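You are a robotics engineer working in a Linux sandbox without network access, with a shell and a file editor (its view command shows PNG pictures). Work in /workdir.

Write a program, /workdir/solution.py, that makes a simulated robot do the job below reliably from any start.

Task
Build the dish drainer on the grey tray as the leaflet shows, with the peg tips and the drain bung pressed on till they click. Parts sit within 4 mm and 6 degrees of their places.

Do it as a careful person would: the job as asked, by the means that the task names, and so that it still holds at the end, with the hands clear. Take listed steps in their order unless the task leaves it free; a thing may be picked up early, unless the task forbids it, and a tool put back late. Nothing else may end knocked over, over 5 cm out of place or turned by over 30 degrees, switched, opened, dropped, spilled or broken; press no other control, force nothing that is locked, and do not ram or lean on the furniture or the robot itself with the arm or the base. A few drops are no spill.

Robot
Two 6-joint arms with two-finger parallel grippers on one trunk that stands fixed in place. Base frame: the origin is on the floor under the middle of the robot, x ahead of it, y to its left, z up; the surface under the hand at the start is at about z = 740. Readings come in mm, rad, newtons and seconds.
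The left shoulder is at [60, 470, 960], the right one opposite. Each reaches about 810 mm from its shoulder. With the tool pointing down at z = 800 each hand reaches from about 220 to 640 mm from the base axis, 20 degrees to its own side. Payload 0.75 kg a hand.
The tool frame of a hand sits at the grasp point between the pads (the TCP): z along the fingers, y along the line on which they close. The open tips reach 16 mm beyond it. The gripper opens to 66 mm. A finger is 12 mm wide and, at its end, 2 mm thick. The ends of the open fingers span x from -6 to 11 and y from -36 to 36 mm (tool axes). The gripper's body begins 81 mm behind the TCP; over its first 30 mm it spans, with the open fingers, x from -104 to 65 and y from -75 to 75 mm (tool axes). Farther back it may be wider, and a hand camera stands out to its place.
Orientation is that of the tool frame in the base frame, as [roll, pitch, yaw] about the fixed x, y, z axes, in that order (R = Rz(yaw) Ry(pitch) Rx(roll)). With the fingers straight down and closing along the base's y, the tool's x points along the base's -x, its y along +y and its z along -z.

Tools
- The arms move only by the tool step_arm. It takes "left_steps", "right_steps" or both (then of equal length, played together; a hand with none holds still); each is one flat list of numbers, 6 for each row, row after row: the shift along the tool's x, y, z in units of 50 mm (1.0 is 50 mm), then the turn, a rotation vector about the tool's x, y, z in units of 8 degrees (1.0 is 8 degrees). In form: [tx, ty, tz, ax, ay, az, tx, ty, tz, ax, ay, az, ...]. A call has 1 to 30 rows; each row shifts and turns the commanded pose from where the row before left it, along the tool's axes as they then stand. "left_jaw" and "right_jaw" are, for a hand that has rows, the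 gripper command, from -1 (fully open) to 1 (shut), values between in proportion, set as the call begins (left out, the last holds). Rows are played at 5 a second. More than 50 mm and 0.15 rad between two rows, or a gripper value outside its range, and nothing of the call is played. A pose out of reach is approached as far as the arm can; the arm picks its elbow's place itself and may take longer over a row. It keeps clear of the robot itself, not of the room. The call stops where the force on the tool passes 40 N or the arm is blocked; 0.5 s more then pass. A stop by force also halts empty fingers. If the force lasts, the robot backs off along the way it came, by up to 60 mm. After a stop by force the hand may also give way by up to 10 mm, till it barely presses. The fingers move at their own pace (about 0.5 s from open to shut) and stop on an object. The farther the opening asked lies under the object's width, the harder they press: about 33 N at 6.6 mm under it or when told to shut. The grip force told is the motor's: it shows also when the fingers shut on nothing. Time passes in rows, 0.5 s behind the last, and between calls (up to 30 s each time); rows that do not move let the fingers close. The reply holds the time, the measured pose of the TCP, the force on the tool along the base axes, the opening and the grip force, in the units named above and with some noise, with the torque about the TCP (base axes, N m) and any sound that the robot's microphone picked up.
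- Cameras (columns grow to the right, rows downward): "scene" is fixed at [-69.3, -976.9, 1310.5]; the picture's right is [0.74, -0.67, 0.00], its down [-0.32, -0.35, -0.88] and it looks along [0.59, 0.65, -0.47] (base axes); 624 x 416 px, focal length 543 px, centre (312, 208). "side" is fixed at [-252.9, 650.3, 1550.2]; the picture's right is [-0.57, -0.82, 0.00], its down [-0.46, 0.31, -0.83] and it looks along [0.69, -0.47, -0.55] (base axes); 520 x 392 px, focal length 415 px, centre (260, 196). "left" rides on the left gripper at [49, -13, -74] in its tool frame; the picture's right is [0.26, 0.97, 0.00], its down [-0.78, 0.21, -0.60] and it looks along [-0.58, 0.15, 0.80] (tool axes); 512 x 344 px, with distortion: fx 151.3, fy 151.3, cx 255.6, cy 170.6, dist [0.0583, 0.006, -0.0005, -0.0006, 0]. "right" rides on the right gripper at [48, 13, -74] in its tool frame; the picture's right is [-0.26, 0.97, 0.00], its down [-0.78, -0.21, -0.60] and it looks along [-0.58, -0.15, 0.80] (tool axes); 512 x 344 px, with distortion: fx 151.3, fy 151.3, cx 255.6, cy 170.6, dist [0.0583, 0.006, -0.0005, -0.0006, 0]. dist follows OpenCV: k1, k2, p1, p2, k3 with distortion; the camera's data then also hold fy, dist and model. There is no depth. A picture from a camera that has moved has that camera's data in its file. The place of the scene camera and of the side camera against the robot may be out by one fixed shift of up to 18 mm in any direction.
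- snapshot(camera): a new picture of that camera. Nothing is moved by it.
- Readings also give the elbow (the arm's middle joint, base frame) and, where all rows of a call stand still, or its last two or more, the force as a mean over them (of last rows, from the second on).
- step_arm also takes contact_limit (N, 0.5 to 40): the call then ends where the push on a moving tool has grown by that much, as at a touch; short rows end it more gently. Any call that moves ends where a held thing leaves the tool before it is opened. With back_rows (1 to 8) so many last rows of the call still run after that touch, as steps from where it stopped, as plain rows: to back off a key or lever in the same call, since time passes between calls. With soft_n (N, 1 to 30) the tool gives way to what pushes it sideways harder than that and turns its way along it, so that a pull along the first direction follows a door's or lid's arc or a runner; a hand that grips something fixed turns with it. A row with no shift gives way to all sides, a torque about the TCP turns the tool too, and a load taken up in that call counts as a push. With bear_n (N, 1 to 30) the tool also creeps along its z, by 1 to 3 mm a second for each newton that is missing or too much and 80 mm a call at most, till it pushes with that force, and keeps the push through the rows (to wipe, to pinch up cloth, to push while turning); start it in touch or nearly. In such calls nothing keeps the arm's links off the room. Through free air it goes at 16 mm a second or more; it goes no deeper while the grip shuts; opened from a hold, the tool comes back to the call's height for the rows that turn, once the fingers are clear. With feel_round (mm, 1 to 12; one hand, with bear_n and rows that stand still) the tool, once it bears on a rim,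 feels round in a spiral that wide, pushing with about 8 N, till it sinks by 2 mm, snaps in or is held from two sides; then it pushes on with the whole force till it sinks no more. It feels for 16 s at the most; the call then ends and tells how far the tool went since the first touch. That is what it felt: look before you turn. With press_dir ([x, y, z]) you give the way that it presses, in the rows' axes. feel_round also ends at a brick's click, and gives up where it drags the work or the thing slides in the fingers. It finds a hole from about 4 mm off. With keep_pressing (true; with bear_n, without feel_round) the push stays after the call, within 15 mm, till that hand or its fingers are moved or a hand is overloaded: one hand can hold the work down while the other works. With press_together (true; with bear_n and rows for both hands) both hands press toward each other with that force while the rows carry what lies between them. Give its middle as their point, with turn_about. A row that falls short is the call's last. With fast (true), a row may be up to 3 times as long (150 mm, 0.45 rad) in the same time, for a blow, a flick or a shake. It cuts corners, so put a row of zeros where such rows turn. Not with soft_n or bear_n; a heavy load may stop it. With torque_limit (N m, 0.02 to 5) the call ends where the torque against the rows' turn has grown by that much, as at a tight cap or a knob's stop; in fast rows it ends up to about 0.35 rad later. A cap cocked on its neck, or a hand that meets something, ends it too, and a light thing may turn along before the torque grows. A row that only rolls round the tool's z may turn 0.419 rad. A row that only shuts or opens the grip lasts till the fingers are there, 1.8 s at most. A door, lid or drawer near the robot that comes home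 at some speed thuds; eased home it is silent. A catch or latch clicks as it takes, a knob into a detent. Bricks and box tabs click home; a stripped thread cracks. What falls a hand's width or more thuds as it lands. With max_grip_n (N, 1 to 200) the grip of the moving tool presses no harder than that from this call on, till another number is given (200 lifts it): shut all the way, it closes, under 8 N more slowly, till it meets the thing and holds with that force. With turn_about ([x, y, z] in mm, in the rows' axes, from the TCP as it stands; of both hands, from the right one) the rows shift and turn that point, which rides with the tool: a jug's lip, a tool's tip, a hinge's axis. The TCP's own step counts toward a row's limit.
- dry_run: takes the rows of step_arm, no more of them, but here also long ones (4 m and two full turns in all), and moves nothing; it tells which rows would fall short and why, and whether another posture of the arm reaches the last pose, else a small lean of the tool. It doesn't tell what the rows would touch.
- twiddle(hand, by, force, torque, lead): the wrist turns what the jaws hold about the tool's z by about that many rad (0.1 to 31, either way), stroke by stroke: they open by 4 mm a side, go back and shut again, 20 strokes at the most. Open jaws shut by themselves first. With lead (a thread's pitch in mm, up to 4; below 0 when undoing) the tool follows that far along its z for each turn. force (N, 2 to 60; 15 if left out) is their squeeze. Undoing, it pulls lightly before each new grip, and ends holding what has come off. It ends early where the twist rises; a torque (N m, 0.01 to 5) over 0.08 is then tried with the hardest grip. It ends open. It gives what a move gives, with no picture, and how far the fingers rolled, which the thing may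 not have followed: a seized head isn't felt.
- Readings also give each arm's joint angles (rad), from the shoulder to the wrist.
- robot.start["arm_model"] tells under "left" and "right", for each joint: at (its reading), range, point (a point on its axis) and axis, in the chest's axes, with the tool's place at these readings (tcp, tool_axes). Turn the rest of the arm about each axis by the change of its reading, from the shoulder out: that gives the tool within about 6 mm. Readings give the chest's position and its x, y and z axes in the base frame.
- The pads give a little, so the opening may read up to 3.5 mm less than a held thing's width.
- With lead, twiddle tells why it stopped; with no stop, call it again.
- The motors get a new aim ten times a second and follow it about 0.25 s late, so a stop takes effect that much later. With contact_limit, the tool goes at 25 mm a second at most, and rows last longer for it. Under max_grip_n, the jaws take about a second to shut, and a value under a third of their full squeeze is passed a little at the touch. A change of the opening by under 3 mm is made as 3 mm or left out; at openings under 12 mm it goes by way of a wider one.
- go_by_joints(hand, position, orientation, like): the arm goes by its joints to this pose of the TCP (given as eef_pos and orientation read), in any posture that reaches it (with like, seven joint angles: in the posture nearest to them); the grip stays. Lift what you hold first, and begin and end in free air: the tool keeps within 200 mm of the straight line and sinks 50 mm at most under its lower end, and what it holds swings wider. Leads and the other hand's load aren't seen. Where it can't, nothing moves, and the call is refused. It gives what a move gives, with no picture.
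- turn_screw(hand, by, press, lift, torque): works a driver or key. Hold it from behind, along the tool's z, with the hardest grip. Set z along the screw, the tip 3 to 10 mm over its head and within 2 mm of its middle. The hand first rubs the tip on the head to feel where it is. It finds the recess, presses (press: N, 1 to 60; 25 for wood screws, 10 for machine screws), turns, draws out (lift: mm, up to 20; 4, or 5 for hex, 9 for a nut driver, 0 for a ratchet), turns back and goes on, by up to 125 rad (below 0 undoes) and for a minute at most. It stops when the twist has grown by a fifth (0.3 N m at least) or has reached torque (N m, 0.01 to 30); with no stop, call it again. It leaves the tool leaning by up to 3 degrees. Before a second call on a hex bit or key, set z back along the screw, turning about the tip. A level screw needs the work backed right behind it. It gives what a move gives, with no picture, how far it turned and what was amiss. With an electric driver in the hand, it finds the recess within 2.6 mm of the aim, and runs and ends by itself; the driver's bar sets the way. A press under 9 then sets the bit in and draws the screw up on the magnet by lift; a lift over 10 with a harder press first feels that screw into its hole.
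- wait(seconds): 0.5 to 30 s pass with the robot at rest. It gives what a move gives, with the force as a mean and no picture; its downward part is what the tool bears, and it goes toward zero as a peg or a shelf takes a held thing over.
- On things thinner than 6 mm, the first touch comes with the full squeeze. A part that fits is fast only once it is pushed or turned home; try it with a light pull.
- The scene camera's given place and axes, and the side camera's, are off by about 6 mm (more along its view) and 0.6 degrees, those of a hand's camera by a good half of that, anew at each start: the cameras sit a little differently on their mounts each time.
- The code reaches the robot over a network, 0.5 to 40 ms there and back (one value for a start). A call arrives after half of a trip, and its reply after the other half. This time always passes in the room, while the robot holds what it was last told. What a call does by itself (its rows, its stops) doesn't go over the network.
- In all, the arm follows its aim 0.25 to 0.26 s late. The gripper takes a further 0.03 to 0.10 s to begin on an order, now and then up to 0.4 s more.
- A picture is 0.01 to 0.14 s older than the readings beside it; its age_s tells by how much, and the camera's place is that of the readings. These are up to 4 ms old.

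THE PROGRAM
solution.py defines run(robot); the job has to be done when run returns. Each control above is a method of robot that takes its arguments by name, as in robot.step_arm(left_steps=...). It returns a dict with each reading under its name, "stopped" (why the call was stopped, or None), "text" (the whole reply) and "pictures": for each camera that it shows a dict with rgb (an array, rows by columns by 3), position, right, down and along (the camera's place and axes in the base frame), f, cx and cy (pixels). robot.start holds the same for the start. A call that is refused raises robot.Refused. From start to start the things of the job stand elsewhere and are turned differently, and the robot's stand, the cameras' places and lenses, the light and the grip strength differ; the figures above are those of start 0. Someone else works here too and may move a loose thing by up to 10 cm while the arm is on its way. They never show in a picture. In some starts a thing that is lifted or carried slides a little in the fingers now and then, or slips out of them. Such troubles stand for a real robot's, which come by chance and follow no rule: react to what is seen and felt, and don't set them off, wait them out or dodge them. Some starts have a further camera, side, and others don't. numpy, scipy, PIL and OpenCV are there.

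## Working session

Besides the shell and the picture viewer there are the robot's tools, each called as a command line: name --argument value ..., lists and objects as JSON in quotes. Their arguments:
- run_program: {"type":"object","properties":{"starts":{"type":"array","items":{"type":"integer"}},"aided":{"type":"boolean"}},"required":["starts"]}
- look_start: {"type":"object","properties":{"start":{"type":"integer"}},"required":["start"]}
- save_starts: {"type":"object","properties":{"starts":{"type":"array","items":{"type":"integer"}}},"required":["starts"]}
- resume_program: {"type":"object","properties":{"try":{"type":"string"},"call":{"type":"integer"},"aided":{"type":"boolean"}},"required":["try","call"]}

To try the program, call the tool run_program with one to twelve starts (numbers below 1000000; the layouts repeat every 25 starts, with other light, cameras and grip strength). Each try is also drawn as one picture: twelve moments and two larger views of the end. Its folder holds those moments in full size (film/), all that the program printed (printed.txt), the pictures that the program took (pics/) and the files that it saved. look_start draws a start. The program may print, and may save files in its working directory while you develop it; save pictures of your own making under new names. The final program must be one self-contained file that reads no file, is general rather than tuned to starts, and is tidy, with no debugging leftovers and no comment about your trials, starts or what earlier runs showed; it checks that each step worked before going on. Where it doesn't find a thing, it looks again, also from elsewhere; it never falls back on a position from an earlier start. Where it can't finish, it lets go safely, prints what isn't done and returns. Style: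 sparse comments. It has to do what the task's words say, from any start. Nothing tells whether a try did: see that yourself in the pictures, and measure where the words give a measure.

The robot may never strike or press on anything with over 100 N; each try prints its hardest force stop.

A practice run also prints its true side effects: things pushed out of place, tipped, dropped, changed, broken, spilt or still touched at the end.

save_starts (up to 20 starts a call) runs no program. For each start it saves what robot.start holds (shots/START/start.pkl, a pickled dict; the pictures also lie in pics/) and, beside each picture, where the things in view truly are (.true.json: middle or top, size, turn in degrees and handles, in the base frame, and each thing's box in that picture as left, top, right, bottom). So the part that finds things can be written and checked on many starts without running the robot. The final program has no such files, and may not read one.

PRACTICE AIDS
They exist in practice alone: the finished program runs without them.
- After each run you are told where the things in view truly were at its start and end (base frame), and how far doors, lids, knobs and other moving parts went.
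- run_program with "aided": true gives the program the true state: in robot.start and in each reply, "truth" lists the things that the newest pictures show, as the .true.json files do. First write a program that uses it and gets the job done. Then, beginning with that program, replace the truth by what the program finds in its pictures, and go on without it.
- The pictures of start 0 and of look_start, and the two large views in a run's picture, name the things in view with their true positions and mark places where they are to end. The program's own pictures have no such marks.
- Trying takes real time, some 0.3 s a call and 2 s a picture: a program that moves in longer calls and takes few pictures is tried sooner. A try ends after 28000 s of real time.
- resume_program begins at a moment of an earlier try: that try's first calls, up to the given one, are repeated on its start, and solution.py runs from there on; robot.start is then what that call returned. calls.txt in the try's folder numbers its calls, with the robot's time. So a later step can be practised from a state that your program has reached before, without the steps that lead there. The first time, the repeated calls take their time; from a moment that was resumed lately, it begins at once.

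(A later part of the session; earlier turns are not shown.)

```bash
cd /workdir; cat dev/src/i_plan.py
```

```text
PLAY = 13.0
BACK = pose(-EZ * 45)
BADLY, NEVER = 25, 1e3
CRUISE_Z = 850
WAYS = [(pose([EZ * up, -EZ * back]), wanted, most) for up, back, wanted, most in (
    (0, 0, 5, NEVER), (0, 20, 7, NEVER), (20, 0, 10, NEVER), (0, 45, 12, NEVER), (60, 0, 18, 4), (50, 45, 18, 4))]


@functools.lru_cache(None)
def hand_solid(opening):
    return Solid(hand_parts(opening))


def blindness(arm, kind, grip):
    """How far out, in mm, the foot of a thing that is held so may still be after a look."""
    marks, mount, pinch = SHAPES[kind].marks, arm.camera.local, EZ * grip.depth
    back = inv(grip.T @ mount)
    seen, pixels, normals, weight, _ = arm.lens.trace(marks, back)
    weight *= ~hidden(0 * EZ, seen, hand_parts(grip.width, inv(mount), 2)[1:] + [placed(kind, back, -0.3)])
    push = arm.lens.pushes(seen, pixels, normals) @ mount[:3, :3].T
    rows = np.hstack([push, cross(carry(mount, seen) - pinch, push)])
    rows -= weight @ rows / (weight.sum() + 3)
    cov = inv(np.diag(1 / np.square([2, 0.5, 2, 0.04, 0.06, 0.04])) + rows.T * weight @ rows / 1.6 ** 2)
    feet = carry(inv(grip.T), marks[marks[:, 2] < 1, :3][::4]) - pinch
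    moves = [grip.T[:2, :3] @ np.hstack([np.eye(3), cross(np.eye(3), foot).T]) for foot in feet]
    return np.sqrt(max(np.trace(move @ cov @ move.T) for move in moves))


def clumsiness(arm, kind, grip):
    """The cost of a grip for fitting a thing: its foot has to be seen, and a push must not turn it in the fingers."""
    if 'rail' in kind:
        return 0
    lever = norm(carry(grip.T, EZ * grip.depth)[:2])
    eye = (grip.T @ arm.camera.local)[:3, 3]
    blind = min(12 * max(blindness(arm, kind, grip) - (0.65 if kind == 'hoop' else 1.25), 0) ** 2, 30)
    if kind == 'hoop':  # edge on, one leg hides the other; from too far aside, the legs mirror the rail
        blind += 8 * max(1 - abs(eye[1]) / 24, 0) + min(80 * max(abs(eye[1]) / max(eye[2], 1) - 0.3, 0), 20)
    return blind + (lever / 22) ** 2 + 8 * max(0.8 - unit(eye)[2], 0) * (kind in SNAPPING)


def slippage(arm):
    """The cost of how far the held thing has slid and turned in the fingers."""
    thing, pinch = arm.held, pose(EZ * arm.grip.depth)
    point = inv(thing.local) @ pinch
    shift, turn = offset(arm.grip.T @ pinch, point)
    by_the_top = thing.kind in SNAPPING and point[2, 3] > thing.shape.marks[:, 2].max()
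    return ((norm(shift) / 6) ** 2 + (norm(turn) / 0.15) ** 2) * ('rail' not in thing.kind) + BADLY * by_the_top


@functools.lru_cache(None)
def usual_clumsiness(arm, kind):
    return [clumsiness(arm, kind, grip) for grip in GRIPS[kind]]


def make_grips(kind, depth, spots, rolls, leans, plays=(PLAY,)):
    """Ways to pinch a thing. A spot is a point, the axis round which the hand may roll, the width there and a cost."""
    grips, body = [], Solid([placed(kind, pose())])
    for (point, axis, width, cost), roll, lean, play in itertools.product(spots, rolls, leans, plays):
        T = pose(point, np.multiply(axis, roll * DEG)) @ pose(turn=EY * lean * DEG) @ DOWN @ pose(-EZ * depth)
        opening = min(width + play, OPEN)
        if min(body.gap(hand_solid(opening), T @ pose(-EZ * back)) for back in (0, 15)) > 1.5 and body.gap(hand_solid(width), T) > -1:
            slant = min(abs(lean), 180 - abs(lean))
            cost += (PLAY - play) / 3 + (slant / (45 if kind in SNAPPING else 60)) ** 2 + max(lean, 0) / 60 * (lean < 90) + (kind == 'hoop') * (roll / 35) ** 2
            grips.append(SimpleNamespace(T=T, width=width, opening=opening, cost=cost, depth=depth))
    return grips


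def round_grips(kind, depth, *spots):
    return make_grips(kind, depth, [(EZ * z, EX, width, cost) for z, width, cost in spots], [0], range(-165, 181, 15),
                      (PLAY, PLAY / 2) if kind in SNAPPING else (PLAY,))


def rail_grips(kind, width, height):
    return [grip for depth, cost in ((9, 0), (13, 1), (17.5, 2.5)) for grip in make_grips(
        kind, depth, [((x, 0, height / 2), EX, width, cost + (x / 45) ** 2) for x in (0, -30, 30, -60, 60)],
        (0, 90, 180, 270), range(-45, 46, 15))]


HOOP_SPOTS = [((0, 0, 88), EX, 6, 0)] + [spot for side in (1, -1) for spot in (
    ((18 * side, 0, 88), EX, 6, 1.0), ((41.2 * side, 0, 81.2), unit(EX - EZ * side), 6, 1.5), ((48 * side, 0, 52), EZ, 6, 1.5))]
GRIPS = {'hoop rail': rail_grips('hoop rail', 22, 22), 'peg rail': rail_grips('peg rail', 26, 24),
         'hoop': make_grips('hoop', 7, HOOP_SPOTS, (0, -20, 20, -40, 40, -60, 60), range(-75, 76, 15))
         + make_grips('hoop', 14.8, HOOP_SPOTS, (-90, 90), range(-45, 46, 15)),
         'peg': round_grips('peg', 9, (102, 12, 0.8), (72, 12, 0.4), (44, 12, 0)) + round_grips('peg', 12, (85, 12, 3), (50, 12, 3)),
         'tip': round_grips('tip', 11, (8, 20, 0), (11, 20, 0.6)), 'bung': round_grips('bung', 11.5, (17.5, 12, 0), (7, 24, 3)),
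         'cup': round_grips('cup', 8, (56, 56, 0), (40, 56, 0.3)), 'strainer': round_grips('strainer', 11, (84, 16, 0))}
TURNS = {kind: pose(turn=EZ * np.linspace(0, FULL, 2 if kind in ('hoop', 'hoop rail', 'peg rail') else 24, endpoint=False)[:, None])
         for kind in GRIPS}
MEETINGS = pose(np.array(list(itertools.product((340, 420), (-50, 0, 50), (950, 1010))))[np.arange(900) % 12],
                Rotation.random(900, random_state=1).as_rotvec())
MAT_SPOTS = np.array([(x, y, 0.0) for x in range(-215, 40, 35) for y in range(-700, 100, 35)])
HOLDER_SPOTS = np.array([(-87, y, 22.0) for y in (-70, 0, 70)])
QUARTERS = about(2, np.arange(4) * np.pi / 2)
STOPS = {kind: [(T, T) for T in QUARTERS[:1 + ('rail' in kind)] @ ways[0][0]] for kind, ways in RESTS.items()}  # as let go, as it then lies
for snapping in SNAPPING:
    STOPS[snapping] += [(T, T) for T in QUARTERS @ RESTS[snapping][-1][0]] + [(T, pose()) for T in QUARTERS @ lying(snapping, EX * 30 * DEG)]
STANDPOINTS = np.array([(bearing, slope, distance, bearing + turn, lean) for bearing, slope, distance, turn, lean in itertools.product(
    range(0, 360, 20), (12, 26, 40), (140, 180, 230, 290), (-25, 0, 25), (25, 45, 65)) if 55 < slope + lean < 95])
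SIGHTS = np.array([hand_pose(0 * EZ, 0, 90 - slope, bearing)[:3, 2] * distance for bearing, slope, distance, _, _ in STANDPOINTS])
GAZES = np.array([hand_pose(0 * EZ, yaw, lean, yaw) for _, _, _, yaw, lean in STANDPOINTS])


def nearest_turn(thing, T):
    """The turn about its own axis that leaves a thing as it is and brings pose T nearest to its pose."""
    yaw = np.arctan2(*(inv(T) @ thing.T)[1::-1, 0])
    return pose(turn=EZ * (yaw if len(TURNS[thing.kind]) > 2 else np.pi * np.round(yaw / np.pi)))


def strain(arm, tools):
    """How awkward tool poses are for an arm; NEVER if it cannot take them."""
    links = arm.links
    q = links.solve(tools)
    reach = norm(tools[..., :3, 3] - tools[..., :3, 2] * links.palm - links.shoulder)
    spare = np.minimum(q - links.low, links.high - q).min(-1)
    cost = (np.maximum(reach - 520, 0) / 60) ** 2 + (np.maximum(0.55 - spare, 0) / 0.35) ** 2 + 0.1 * q[..., 3] ** 2 + 0.04 * q[..., 5] ** 2
    cost += (np.maximum(reach - 585, 0) / 6) ** 2 + (np.maximum(0.22 - spare, 0) / 0.05) ** 2
    return np.where((reach < 597) & (spare > 0.1), cost, NEVER)


def loaded(arm, opening):
    return Solid(hand_parts(opening) + ([placed(arm.held.kind, arm.held.local)] if arm.held else []))


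def present_grip(arm):
    return SimpleNamespace(**{**vars(arm.grip), 'T': inv(arm.held.local)})


def crowding(gap, wanted=5, most=NEVER):
    return most if gap < 1.2 else 1.25 * max(1 - gap / wanted, 0) ** 2


def raised(T, height):
    return pose(EZ * height) @ T


class Planner(World):
    """Finds grips, hand-overs and routes that keep clear of everything."""

    def __init__(self, robot):
        super().__init__(robot)
        self.whim, self.worn = 0, collections.Counter()  # added costs, so that a failed plan is not made again

    def scene(self, arm=None, without=()):
        """All that the arm could touch; with no arm, all but the hands and their loads."""
        loads = [a.held for a in self.arms if arm in (a, None)]
        things = [t for t in self.things if t.margin < 0 and t not in loads and t not in without and not t.lost]
        hands = [part for other in self.arms if arm not in (other, None) for part in other.parts()]
        return Solid(things + hands + [placed('room', self.mat.T), placed('stand', pose())])

    def offers(self, arm, thing, T, rise, grips=None, besides=0):
        """For each grip on the thing at pose T: what it costs the arm, besides other costs, and the tool's best pose."""
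        grips, scene = grips or GRIPS[thing.kind], self.scene(without=[thing])
        tools = T @ TURNS[thing.kind] @ np.array([grip.T for grip in grips])[:, None]
        awkward = np.max([strain(arm, t) for t in (tools, tools @ BACK, raised(tools, rise))], 0) + NEVER * (tools[..., 2, 2] > -0.2)
        awkward += np.reshape(besides, (-1, 1))
        costs, best = np.full(len(grips), NEVER), tools[:, 0].copy()
        for i, grip in enumerate(grips):
            for j in np.argsort(awkward[i]):
                tool, cost = tools[i, j], awkward[i, j]
                if cost >= costs[i]:
                    break
                for way, wanted, most in WAYS:
                    if cost < costs[i]:
                        cost += crowding(scene.gap(hand_solid(grip.opening), way[0] @ tool @ way[1]), wanted, most)
                if cost < costs[i]:
                    costs[i], best[i] = cost, tool
        return costs + [grip.cost + self.worn[arm, id(grip)] for grip in grips] + self.whim * self.random.random(len(grips)), best

    def passes(self, kind, giver, holds, giving, taking):
        """Yields hand-overs, cheapest pairs of grips first: cost, the giver's grip's number, and how the thing is passed."""
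        grips, turns, scene = GRIPS[kind], TURNS[kind][::1 + (len(TURNS[kind]) > 2)], self.scene()
        taker = self.other(giver)
        mine, theirs = np.argsort(giving)[:min((giving < NEVER).sum(), 60)], np.argsort(taking)[:min((taking < NEVER).sum(), 60)]
        if not len(mine) or not len(theirs):
            return
        between = inv(np.array([holds[i].T for i in mine]))[:, None, None] @ turns @ np.array([grips[k].T for k in theirs])[:, None]
        costs = giving[mine, None, None] + taking[theirs, None] + 2 * np.maximum(between[..., 2, 2] + 0.3, 0) ** 2
        costs += NEVER * (between[..., 2, 2] > 0.5)
        for flat in np.argsort(costs, axis=None)[:min((costs < NEVER).sum(), 1500)]:
            at = np.unravel_index(flat, costs.shape)
            i, k = mine[at[0]], theirs[at[1]]
            gap = hand_solid(holds[i].opening).gap(hand_solid(grips[k].opening), between[at])
            if gap < 3:
                continue
            first = MEETINGS @ pose(-between[at][:3, 3] / 2)
            second = first @ between[at]
            awkward = sum(np.maximum(strain(arm, t), strain(arm, t @ BACK)) for arm, t in ((giver, first), (taker, second)))
            awkward += 0.5 * (1 - (first @ inv(holds[i].T))[:, 2, 2])
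            for j in np.argsort(awkward)[:min((awkward < NEVER).sum(), 4)]:
                load = Solid(hand_parts(OPEN) + [placed(kind, inv(holds[i].T))])
                if min(scene.gap(load, first[j]), scene.gap(hand_solid(OPEN), second[j])) > 25:
                    passing = SimpleNamespace(taker=taker, grip=grips[k], giving=first[j], taking=second[j])
                    yield costs[at] + awkward[j] + max(14 - gap, 0) ** 2 / 60, i, passing
                    break

    def plan(self, thing, goal, rise):
        """The cheapest way to get the thing to the goal: who takes it how, and a first hand-over or stop if needed."""
        setting = {arm: self.offers(arm, thing, goal, rise, None, usual_clumsiness(arm, thing.kind))[0] for arm in self.arms}
        holder = next((arm for arm in self.arms if arm.held is thing), None)
        starts = [SimpleNamespace(arm=holder, grips=[present_grip(holder)], costs=np.zeros(1), tools=[holder.T])] if holder else [
            SimpleNamespace(arm=arm, grips=GRIPS[thing.kind], costs=costs, tools=tools)
            for arm in self.arms for costs, tools in [self.offers(arm, thing, thing.T, 30)] if costs.min() < NEVER]
        best = SimpleNamespace(cost=NEVER)
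        for enough, ways in ((0, self.straight), (5, self.passed), (9, self.relayed), (20, self.passed_twice), (40, self.cleared)):
            for start in starts if best.cost > enough else ():
                for cost, i, more in ways(thing, start, goal, rise, setting):
                    if cost < best.cost:
                        best = SimpleNamespace(cost=cost, arm=start.arm, grip=start.grips[i], tool=start.tools[i], **more)
        return best if best.cost < NEVER else None

    def straight(self, thing, start, goal, rise, setting):
        arm, onward = start.arm, setting[start.arm]
        if arm.held:
            onward = self.offers(arm, thing, goal, rise, start.grips, clumsiness(arm, thing.kind, arm.grip) + slippage(arm) + 12 * arm.misses)[0]
        yield (start.costs + onward).min(), np.argmin(start.costs + onward), {}

    def passed(self, thing, start, goal, rise, setting):
        other = self.other(start.arm)
        if thing.kind not in ('tip', 'bung'):
            for cost, i, passing in itertools.islice(self.passes(thing.kind, start.arm, start.grips, start.costs, setting[other]), 20):
                yield cost + 3, i, dict(passing=passing)

    def passed_twice(self, thing, start, goal, rise, setting):
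        own = np.array([grip.cost for grip in GRIPS[thing.kind]])
        if thing.kind not in ('tip', 'bung'):
            for cost, i, passing in itertools.islice(self.passes(thing.kind, start.arm, start.grips, start.costs, own), 12):
                for back in itertools.islice(self.passes(thing.kind, passing.taker, [passing.grip], np.zeros(1), setting[start.arm]), 1):
                    yield cost + back[0] + 6, i, dict(passing=passing)

    def spots(self, thing):
        """Places on the mat and on the packing block, and the room that the thing would have round it at each."""
        low, high = carry(self.mat.T, MAT_SPOTS), carry(self.holder.T, HOLDER_SPOTS)
        others = Solid(self.known([thing]))
        room = np.r_[others.distance(low + EZ * 3), Solid(self.known([thing, self.holder])).distance(high + EZ * 3)]
        spots = np.vstack([low, high])
        return spots, np.minimum(room, 0.7 * others.distance(spots + EZ * 75)) - norm(np.ptp(thing.shape.probes[:, :2], axis=0)) / 2

    def free_stops(self, thing, arms, stops):
        """Yields for each spot, the best for these arms first, those of the stops there that are clear of all else."""
        spots, room = self.spots(thing)
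        far = np.max([norm(spots - arm.links.shoulder) for arm in arms], 0).clip(480) - room.clip(max=60) + 150 * (room < 25)
        others, body = Solid(self.known([thing]) + [placed('stand', pose())]), Solid([placed(thing.kind, pose())])
        for j in np.argsort(far):
            bearing = np.arctan2(*(spots[j] - arms[-1].links.shoulder)[1::-1]) if thing.kind in ROUND else 0
            free = [(T, rest) for T, rest in pose(spots[j], EZ * bearing) @ np.array(stops)
                    if room[j] > 25 or (others.gap(body, T) > 15 and self.on_mat(carry(T, body.probes[:, :3])).min() > 0)]
            if free:
                yield free

    def relayed(self, thing, start, goal, rise, setting):
        """Ways that lay the thing down at a free spot, from where either arm goes on."""
        for taker in [arm for arm in self.arms if setting[arm].min() < NEVER and thing.kind not in ('hoop', 'peg')]:
            for T, rest in sum(itertools.islice(self.free_stops(thing, [start.arm, taker], STOPS[thing.kind]), 3), []):
                costs = self.offers(start.arm, thing, T, 30, start.grips, start.costs)[0]
                if costs.min() < NEVER:
                    onward = self.offers(taker, thing, rest, 30, None, setting[taker])[0]
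                    yield costs.min() + onward.min() + 4 + 3 * (T != rest).any(), np.argmin(costs), dict(stop=T, rest=rest)

    def cleared(self, thing, start, goal, rise, setting):
        """Ways that only get the thing out into the open, and as upright as can be."""
        stops = [(T, T) for rest, _ in RESTS[thing.kind] for T in about(2, np.arange(6) * FULL / 6) @ rest]
        for T, _ in sum(itertools.islice(self.free_stops(thing, [start.arm], stops), 2 * (min(map(min, setting.values())) < NEVER)), []):
            costs = self.offers(start.arm, thing, T, 30, start.grips, start.costs)[0]
            yield costs.min() + 40 - 5 * T[2, 2], np.argmin(costs), dict(stop=T, rest=T)

    def side_view(self, arm):
        """The pose from which the other hand best sees the foot of what the arm holds move along the arm's own line of sight."""
        viewer, thing, scene = self.other(arm), arm.held, self.scene()
        point, holding = carry(thing.T, EZ * 8), Solid(arm.parts() + [thing])
        across = unit(np.cross(thing.T[:3, 2], point - arm.camera.T[:3, 3]))
        blind = np.cross(across, thing.T[:3, 2])
        tools = pose(point - SIGHTS) @ GAZES @ pose(-viewer.camera.local[:3, 3])
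        awkward, hope = 0.4 * strain(viewer, tools), (dot(SIGHTS, SIGHTS) / 150 / (np.abs(SIGHTS @ across) + 1)) ** 2
        best, view = SimpleNamespace(cost=14, tool=None), copy.copy(viewer.lens)
        for i in np.argsort(awkward + hope)[:300]:
            if awkward[i] + hope[i] < best.cost and min(scene.gap(hand_solid(OPEN), tools[i]), holding.gap(hand_solid(OPEN), tools[i]) - 12) > 22:
                view.camera, view.blockers = SimpleNamespace(T=tools[i] @ viewer.camera.local), arm.parts(4) + hand_parts(OPEN, tools[i], 3)[1:]
                marks = self.visible(view, [thing])[thing]
                seen, pixels, normals, weight, _ = view.trace(marks, inv(view.camera.T) @ thing.T)
                weight *= (marks[:, 2] < 40) * (view.pushes(seen, pixels, normals) @ (blind @ view.camera.T[:3, :3])) ** 2
                shows = weight.sum() if thing.kind in ROUND + ('peg',) else 2 * min(weight @ (marks[:, 0] * side > 0) for side in (1, -1))
                cost = awkward[i] + hope[i] + 3 / (shows + 0.01)
                if cost < best.cost:
                    best = SimpleNamespace(cost=cost, tool=tools[i], i=i, shows=shows)
        self.trace('side', best.cost, *([STANDPOINTS[best.i], best.shows] if best.tool is not None else []))
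        return best.tool

    def route(self, arm, goal, opening, care):
        """Joint angles that lead the hand and its load to the goal's, clear of the scene, or None."""
        body, scene, links = loaded(arm, opening), self.scene(arm), arm.links
        ends = links.tool(np.array([arm.q, goal]))
        room = [min(scene.gap(body, T), 25) for T in ends]

        def lowest(tools):
            return (carry(tools, body.probes[:, :3])[..., 2] - body.probes[:, 3]).min(-1)

        def clear(path):
            tools = links.tool(np.array(path))
            away = norm(tools[:, :3, 3] - ends[:, None, :3, 3])
            aside = norm(tools[:, :2, 3] - ends[:, None, :2, 3])
            high = lowest(tools) > np.minimum((lowest(ends)[:, None] + 0.7 * care * aside - 25).min(0), CRUISE_Z)
            needed = np.minimum((np.array(room)[:, None] + 0.2 * care * (away - 25).clip(0) - 3).min(0), 6 + 16 * care)
            return high.all() and all(scene.gap(body, T) > least for T, least in zip(tools, needed))

        def stops(T, q):
            vias = [(up + back, arm.nearest(raised(T, up) @ pose(-EZ * back)))
                    for up, back in ((50, 0), (40, 50), (100, 0), (90, 70), (160, 30), (140, 120), (230, 100))]
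            vias += [(200 + 500 * lift, q - np.eye(6)[1] * lift) for lift in (0.2, 0.45)]
            return [(0, q)] + [(cost, via) for cost, via in vias if strain(arm, links.tool(via)) < NEVER and clear(arm.swing(q, via, 15))]

        if clear(arm.swing(arm.q, goal, 15)):
            return arm.swing(arm.q, goal)
        pairs = itertools.product(stops(ends[0], arm.q), stops(ends[1], goal))
        for (_, a), (_, b) in sorted(pairs, key=lambda pair: pair[0][0] + pair[1][0])[1:]:
            if clear(arm.swing(a, b, 15)):
                return [q for start, end in ((arm.q, a), (a, b), (b, goal)) if start is not end for q in arm.swing(start, end)]
```

```bash
cd /workdir; cat dev/src/j_moves.py dev/src/f_arm.py
```

```text
SWEEPS = {'right': [((-176, -280, 240), 0, 0, 0), ((-86, -250, 210), 15, 15, 0), ((-86, -110, 230), 70, 25, 60),
                    ((-245, -200, 190), 30, 0, 0), ((-255, -400, 190), 0, 0, 0), ((-136, -380, 160), -80, 10, -60),
                    ((-250, -600, 190), -20, 0, 0), ((-46, -560, 190), 20, 15, 0), ((20, -700, 190), 0, 20, -10),
                    ((-190, -680, 160), 0, 15, -90)],
          'left': [((-176, 80, 250), 0, 0, 0), ((-96, 80, 230), -30, 25, -30), ((-226, 0, 210), -70, 10, -70),
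                   ((-255, -60, 200), -10, 0, 0), ((-156, 170, 210), 50, 20, -20), ((-250, 130, 180), 0, 0, 0)]}
SQUEEZE = {'tip': 6, 'bung': 7, 'cup': 9}
SLIDE = [3, 0.3, 3, 0.02, 0.12, 0.02]
CREEP = np.array([0.1, 0.05, 0.1, 0.003, 0.015, 0.003])
NUDGE = [3, 3, 0.3, 0.002, 0.002, 0.025]


class Setback(Exception):
    """A step did not work and is to be tried afresh."""


class Mover(Planner):
    """Single moves, looks and searches."""

    def checked(self, arm, reply):
        """Notices a lost load and a stopped move."""
        thing = arm.held
        if thing and arm.width < 0.4 * arm.grip.width:
            self.let_go(arm)
            thing.lost = True
            raise Setback(f'the {thing.kind} slipped out')
        if reply['stopped']:
            raise Setback('a move was stopped')

    def travel(self, arm, T, opening=None):
        for care in (1, 0.4, 0.1):
            path = self.route(arm, arm.links.solve(T), max(arm.width, opening or 0), care)
            if path:
                return self.checked(arm, arm.follow(path, opening))
        if T is arm.home or norm(arm.T[:3, 3] - arm.home[:3, 3]) < 60:
            raise Setback('no clear way')
        self.travel(arm, arm.home)
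        self.travel(arm, T, opening)

    def glide(self, arm, T, step=12):
        self.checked(arm, arm.follow(arm.line(arm.T, T, step)))

    def jaws(self, arm, opening, force=200):
        return arm.play(arm.aim[None], opening, max_grip_n=force)

    def park(self, arm):
        if norm(arm.T[:3, 3] - arm.home[:3, 3]) > 60:
            self.travel(arm, arm.home, None if arm.held else OPEN)

    def make_room(self, arm, point):
        """Parks the other arm if it is near the point."""
        other = self.other(arm)
        if np.sign(other.links.shoulder[1]) * (other.T[1, 3] - point[1]) < 330:
            self.park(other)

    def take_up(self, arm, thing, grip):
        """Enters in the map that the shut fingers hold the thing."""
        ideal, pinch = inv(grip.T), EZ * grip.depth
        local = inv(arm.T) @ thing.T @ nearest_turn(thing, arm.T @ ideal).T
        slide = pinch - carry(ideal @ inv(local), pinch)
        thing.attach(arm, pose(slide * [1, 0, 1]) @ ideal, [1, 0.6, 1, 0.03, 0.04, 0.03], pinch)
        arm.held, arm.grip, arm.misses = thing, grip, 0
        self.handled.add(thing.kind)

    def let_go(self, arm):
        """Enters in the map that the held thing is loose again."""
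        thing, arm.held = arm.held, None
        local, thing.shape = inv(self.mat.T) @ thing.T, SHAPES[thing.kind]
        thing.attach(self.mat, local, [1.5, 1.5, 1.5, 0.02, 0.02, 0.02], local[:3, 3])

    def refit(self, view, thing, sigma):
        """Fits a thing that may have shifted, with all on it: where it was, or farther off if that matches clearly better."""
        things, before = self.family([thing]), self.save()
        self.fit(view, things)
        plain, fitted, results = quality(things), self.save(), [(t.match, t.shown) for t in things]
        if plain > 0.9 and thing.parent not in self.arms:
            return
        self.restore(before)
        thing.loosen(sigma)
        if not self.register(view, things, 1.15, max(plain + 0.07, 0.66), 1 + (plain < 0.8)):
            self.restore(fitted if plain > 0.55 else before)
            for t, result in zip(things, results):
                t.match, t.shown = result

    def amiss(self, thing, least, showing=0):
        """If enough of a thing and all on it should have shown in the last picture, and did not match."""
        things = self.family([thing])
        return sum(t.shown for t in things) >= showing and quality(things) < least

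    def look(self, arm, *unsure):
        """Corrects the map by a new picture. Loose things that no longer match are sought nearby, or else noted as lost."""
        view = arm.snapshot()
        self.tray.loosen([0.15, 0.15, 0, 0, 0, 0.0007])
        for thing in self.things:
            thing.match = thing.shown = 0
            if thing.parent in self.arms and thing.kind in SQUEEZE:
                thing.shape = squeezed(thing.kind, min(thing.parent.width / thing.parent.grip.width + 0.07, 1))
        known = [self.mat] + self.known(self.family(unsure))
        before = self.save()
        self.fit(view, known)
        odd = [t for t in known if t.parent is self.mat and self.amiss(t, 0.58, 14 + t.shape.size / 8)
               and norm(middle(t) - view.camera.T[:3, 3]) < 250 + t.shape.size / 2]
        if odd:
            self.restore(before)
            self.fit(view, [t for t in known if t not in self.family(odd)])
        for thing in odd + list(unsure):
            self.refit(view, thing, SLIDE if thing.parent in self.arms else NUDGE)
        for thing in odd:
            thing.lost = self.amiss(thing, 0.35 if thing is self.holder else 0.5)
        return view

    def visit(self, arm, T):
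        """Goes to a pose for a look; tells if it could."""
        if strain(arm, T) < NEVER and self.scene(arm).gap(loaded(arm, OPEN), T) > 15:
            try:
                self.travel(arm, T, None if arm.held else OPEN)
                return True
            except Setback:
                self.back_off(arm)
        return False

    def call_viewer(self, arm):
        """Brings the other hand up to watch the arm's load, since one camera cannot tell well how far off a thing is."""
        T = self.side_view(arm)
        return self.other(arm) if T is not None and self.visit(self.other(arm), T) else None

    def tour(self, arm, poses, look):
        """Goes to those poses that it can, and returns what look gives at each."""
        views = []
        for T in poses:
            T = arm.links.tool(arm.nearest(T))
            with contextlib.suppress(Setback):
                self.make_room(arm, T[:3, 3])
                if self.visit(arm, T):
                    views.append(look())
        return views

    def sweep(self, arm, scatter, look):
        """Pictures of the arm's side of the mat."""
        jitter = scatter * self.random.normal(size=(len(SWEEPS[arm.hand]), 3))
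        return self.tour(arm, [hand_pose(carry(self.mat.T, np.add(place, (20 * x, 40 * y, 0))), yaw + 40 * turn, lean, toward)
                               for (place, yaw, lean, toward), (x, y, turn) in zip(SWEEPS[arm.hand], jitter)], look)

    def views_of(self, point, distance, count, *unsure):
        """Frozen views of a point from different sides, taken by the arm that is best placed."""
        arm = min(self.arms, key=lambda arm: norm(point - arm.links.shoulder) + 120 * bool(arm.held))
        bearing = np.arctan2(*(point - arm.links.shoulder)[1::-1]) / DEG
        poses, scene, body = [], self.scene(), loaded(arm, OPEN)
        for turn in self.random.uniform(-15, 15) + np.array([0, -55, 55, -25, 25, -90, 90]):
            for lean, far in itertools.product((8, 25, 42), (0, 50, 100)):
                T = hand_pose(point, bearing + turn, lean, bearing + turn / 2) @ pose((-28, 0, -distance - far))
                if len(poses) < count and strain(arm, T) < 8 and scene.gap(body, T) > 20 and T[2, 3] > 800:
                    poses.append(T)
                    break
        return self.tour(arm, poses, lambda: self.freeze(self.look(arm, *unsure)))

    def confirm(self, thing, views):
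        """Takes close pictures of where a lost thing seems to be, and tells if it is there."""
        point, thing.lost = middle(thing), True
        close = self.views_of(point, 45 + 0.45 * thing.shape.size, 2)
        views += close
        reach = 25 + 0.7 * thing.shape.size
        mosaic = Mosaic(close, point - reach, point + reach, cell_for(thing))
        thing.lost = not close or self.find(thing, mosaic, 1.05 if thing.kind in SNAPPING else 0.85) < 0.66
        return not thing.lost

    def search_in(self, thing, views, low, high, mosaic=None):
        """Seeks a lost thing in the views; what is small or not plain is checked from close by."""
        for _ in range(3):
            fitness = self.find(thing, mosaic or Mosaic(views, low, high, cell_for(thing)))
            thing.lost, mosaic = fitness < 0.85 or thing.kind in SNAPPING, None
            if not thing.lost or fitness < 0.3 or self.confirm(thing, views):
                break
        return not thing.lost

    def locate(self, thing):
        """Finds a lost thing: near where it was, or else anywhere."""
        point, reach = np.r_[middle(thing)[:2], MAT_Z], 130 + 0.6 * thing.shape.size
        views = self.views_of(point, 130 + 0.2 * thing.shape.size, 3)
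        if views and self.search_in(thing, views, point - reach, point + reach):
            return True
        for arm in self.arms:
            views += self.sweep(arm, 1, lambda: self.freeze(self.look(arm)))
        return self.search_in(thing, views, self.mat.T[:2, 3] + SEARCH_LOW, self.mat.T[:2, 3] + SEARCH_HIGH)

    def back_off(self, arm):
        """Gets a hand out of touch after a mishap."""
        arm.anchor()
        if self.scene(arm).gap(loaded(arm, arm.width), arm.T) < 12:
            goal = raised(arm.T, 35) if arm.held else arm.T @ BACK
            arm.follow(arm.line(arm.T, arm.links.tool(arm.nearest(goal)), 10))
            arm.anchor()

    def survey(self):
        """Learns the errors of both arms and finds all parts."""
        self.find_bench()
        pictures = {}
        for arm in self.arms:
            arm.anchor()
        for arm in self.arms:
            pictures[arm] = self.sweep(arm, 0, arm.snapshot)
            self.find_mount(arm, pictures[arm])
            self.calibrate(arm, pictures[arm], [self.mat, self.holder])

        def views(things):
            return [view for arm in self.arms for view in self.calibrate(arm, pictures[arm], things)]

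        low, high = self.mat.T[:2, 3] + SEARCH_LOW, self.mat.T[:2, 3] + SEARCH_HIGH
        frozen = views([self.mat, self.holder])
        self.tray = self.unseen('tray')
        if self.search_in(self.tray, frozen, low, high) or self.locate(self.tray):
            self.tray.loosen([2, 2, 0, 0, 0, 0.01])
            frozen = views(self.family([self.mat]))
        mosaic = Mosaic(list(frozen), low, high)
        for kind, count in LOOSE.items():
            for _ in range(count):
                self.search_in(self.unseen(kind), frozen, low, high, mosaic)

    def unseen(self, kind):
        thing = Thing(self, kind, self.mat, pose((-120, -350, 0)), np.ones(6))
        thing.lost = True
        return thing


def cell_for(thing):
    return 4 if thing.kind in ('tray', 'holder') else 2.5
OFFSETS = np.array([15, 10, 10, 45, 25, 50]) * 1e-3
WANDER = 1.2e-3
SAG = np.array([0, 2.72, 1.45, 12, 10, 0]) * 1e-3
FRICTION, LOAD_FRICTION = np.array([2.7, 6.8, 8.8, 3.4, 5, 2.8]) * 1e-3, np.array([0, 1.58, 0, 0, 0, 0]) * 1e-3
GIVE = np.array([6, 4, 3.3, 23, 9, 60]) * 1e-3
OPEN = 66.0


def camera_pose(picture):
    return from_axes(picture['position'], picture['right'], picture['down'], picture['along'])


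def eased(length, step):
    """Shares of a way for rows that start and end gently."""
    count = int(length / step) + 1 + (length > 0.5 * step) + (length > 2 * step)
    speed = np.minimum(np.minimum(np.arange(count), np.arange(count)[::-1]) + 1, 3)
    return np.cumsum(speed) / speed.sum()


class Arm:
    """An arm as a frame of the map, which holds what has to be added to the joint readings."""

    def __init__(self, world, hand):
        start = world.robot.start
        self.world, self.hand, self.links = world, hand, Links(start, hand)
        self.states, self.errors = world.allot(12), np.zeros(12)
        world.reset(self.states, np.r_[OFFSETS, [WANDER] * 6])
        self.aim = self.reading = self.links.angles(start, hand)
        self.home = pose((300, self.links.shoulder[1], 1060), EY * np.pi)
        self.held, self.grip, self.misses, self.turning, self.trim = None, None, 0, np.zeros(6), np.zeros(6)
        picture = world.picture(hand)
        self.mount = inv(read_pose(start, hand)) @ camera_pose(picture)
        self.camera = Frame(world, self, self.mount, [3.5] * 3 + [0.008] * 3)
        self.lens = View(picture, self.camera)
        self.fingers = [Thing(world, kind, self, pose(), [0.1, 0.2, 0.1] + [0.001] * 3) for kind in ('finger+', 'finger-')]
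        self.fingers[0].margin = self.fingers[1].margin = 1.5
        self.width = 0
        world.owners += [self, self.camera]
        self.read(start)

    @property
    def bias(self):
        return self.errors[:6] + self.errors[6:]

    def correct(self, change):
        self.errors = self.errors + change
        self.q = self.reading + self.bias
        self.T = self.links.tool(self.q)
        self.joint_twists = None

    def twists(self):
        if self.joint_twists is None:
            self.joint_twists = np.tile(self.links.twists(self.q), 2)
        result = np.zeros((6, len(self.world.cov)))
        result[:, self.states] = self.joint_twists
        return result

    def turn_to(self, reading):
        """Takes new joint readings; the part of the errors that goes with the posture fades."""
        kept, cov, states = np.exp(-norm(reading - self.reading) / 0.6), self.world.cov, self.states[6:]
        cov[states, :] *= kept
        cov[:, states] *= kept
        cov[states, states] += WANDER ** 2 * (1 - kept ** 2)
        self.reading = reading
        self.correct(np.r_[np.zeros(6), self.errors[6:] * (kept - 1)])

    def read(self, reply):
        self.turn_to(self.links.angles(reply, self.hand))
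        for finger, side in zip(self.fingers, (1, -1)):
            finger.local = pose(EY * side * (reply[self.hand + '_width'] - self.width) / 2) @ finger.local
        self.width = reply[self.hand + '_width']
        self.force = np.array(reply.get(self.hand + '_mean force', reply[self.hand + '_ft_force']))

    def snapshot(self):
        picture = self.world.picture(self.hand)
        self.turn_to(self.links.refine(self.reading, camera_pose(picture) @ inv(self.mount)))
        view = View(picture, self.camera)
        view.reading, view.fingers, view.blockers = self.reading, self.fingers, self.world.other(self).parts(2.5)
        return view

    def parts(self, margin=0):
        return hand_parts(self.width, self.T, margin) + [placed('forearm', self.links.chain(self.q)[2], margin)]

    def aim_for(self, q, turning):
        """The joint command that brings the arm to q against its sag and its friction."""
        load = self.links.weight_torques(q)
        return q - self.bias - SAG * load + (FRICTION + LOAD_FRICTION * np.abs(load)) * np.tanh(turning / 7e-4)

    def push_for(self, force, at):
        """What to add to the joint command for the arm to press with that force at that point."""
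        return GIVE * (self.links.twists(self.q).T @ np.r_[force, np.cross(at, force)]) * 1e-3

    def jump(self, aim):
        """Sets the joint command outright, for short moves that have to be exact."""
        T = self.links.tool(aim)
        try:
            reply = self.world.call('go_by_joints', hand=self.hand, position=T[:3, 3].tolist(),
                                    orientation=Rotation.from_matrix(T[:3, :3]).as_euler('xyz').tolist(),
                                    like=np.insert(aim * self.links.signs, 2, 0).tolist())
        except self.world.robot.Refused:
            return self.play(np.linspace(self.aim, aim, 4)[[1, 2, 3, 3]])
        self.aim = aim
        return reply

    def anchor(self, T=None):
        """Makes the command known again, and lets the arm rest where it is, or at a pose close to that."""
        self.jump(self.aim_for(self.q if T is None else self.links.solve(T), np.zeros(6)))

    def settle(self, T, back):
        """Comes to a pose from a little way back, so that every joint ends turning one known way, and learns the miss."""
        q = self.links.solve(T)
        ahead = q - self.links.solve(pose(back) @ T)
        self.turning = np.where(ahead < 0, -1.0, 1.0)
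        self.jump(self.aim_for(q - self.turning * np.maximum(np.abs(ahead), 0.003), -self.turning))
        self.advance(T)
        self.trim = np.clip(self.trim + q - self.q, -0.015, 0.015)

    def advance(self, T, extra=0):
        """Goes on the way it settled."""
        return self.jump(self.aim_for(self.links.solve(T), self.turning) + self.trim + extra)

    def bear_along(self, poses, forces, at):
        """Goes on from a touch through the poses, pressing at a point with a force for each."""
        aims, path = [], self.links.solve(np.array(poses))
        for last, q, force in zip(path, path[1:], forces):
            self.turning = np.where(np.abs(q - last) > 1e-3, np.sign(q - last), self.turning)
            aims.append(self.aim_for(q, self.turning) + self.trim + self.push_for(force, at))
        return self.play(np.array(aims))

    def play(self, aims, opening=None, **options):
        """Sends joint commands as rows; a stop ends it."""
        if opening is not None:
            options[self.hand + '_jaw'] = float(np.clip(1 - 2 * opening / OPEN, -1, 1))
        aims = np.vstack([np.linspace(a, b, int(self.span(a, b) / 42) + 2)[1:] for a, b in zip([self.aim, *aims], aims)])
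        for first in range(0, len(aims), 30):
            poses = self.links.tool(np.vstack([self.aim, aims[first:first + 30]]))
            steps = inv(poses[:-1]) @ poses[1:]
            rows = np.hstack([steps[:, :3, 3] / 50, rotvec(steps) / (8 * DEG)]).round(6)
            reply = self.world.call('step_arm', **{self.hand + '_steps': rows.ravel().tolist()}, **options)
            self.aim = aims[first:first + 30][-1]
            if reply['stopped']:
                break
        return reply

    def follow(self, path, opening=None, rest=1, **options):
        """Goes through true joint angles, one row each."""
        aims, last, turning, self.trim = [], self.q, np.zeros(6), np.zeros(6)
        for q in path:
            turning = q - last if (q != last).any() else turning
            aims.append(self.aim_for(q, turning))
            last = q
        return self.play(np.array(aims + aims[-1:] * rest), opening, **options)

    def nearest(self, T):
        """Joint angles for the pose, or for one near it that is within easy reach."""
        way = T[:3, 3] - T[:3, 2] * self.links.palm - self.links.shoulder
        q = self.links.solve(pose(-unit(way) * max(norm(way) - 585, 0)) @ T)
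        return np.clip(q, self.links.low + 0.11, self.links.high - 0.11)

    def span(self, start, end):
        """How far the tool goes between two postures; a turn counts as its arc at 300 mm."""
        poses = self.links.tool(np.linspace(start, end, 13))
        steps = inv(poses[:-1]) @ poses[1:]
        return 12 * max(norm(steps[:, :3, 3]).max(), 300 * norm(rotvec(steps)).max())

    def swing(self, start, end, step=34):
        """Joint angles on the straight way between two postures."""
        return list(start + (end - start) * eased(max(self.span(start, end), 150 * np.abs(end - start).max()), step)[:, None])

    def line(self, start, end, step=20):
        """Joint angles on the straight way between two tool poses."""
        shift, turn = offset(start, end)
        shares = eased(max(norm(shift), 300 * norm(turn)), step)
        return list(self.links.solve(np.array([blend(start, end, share) for share in shares])))
```

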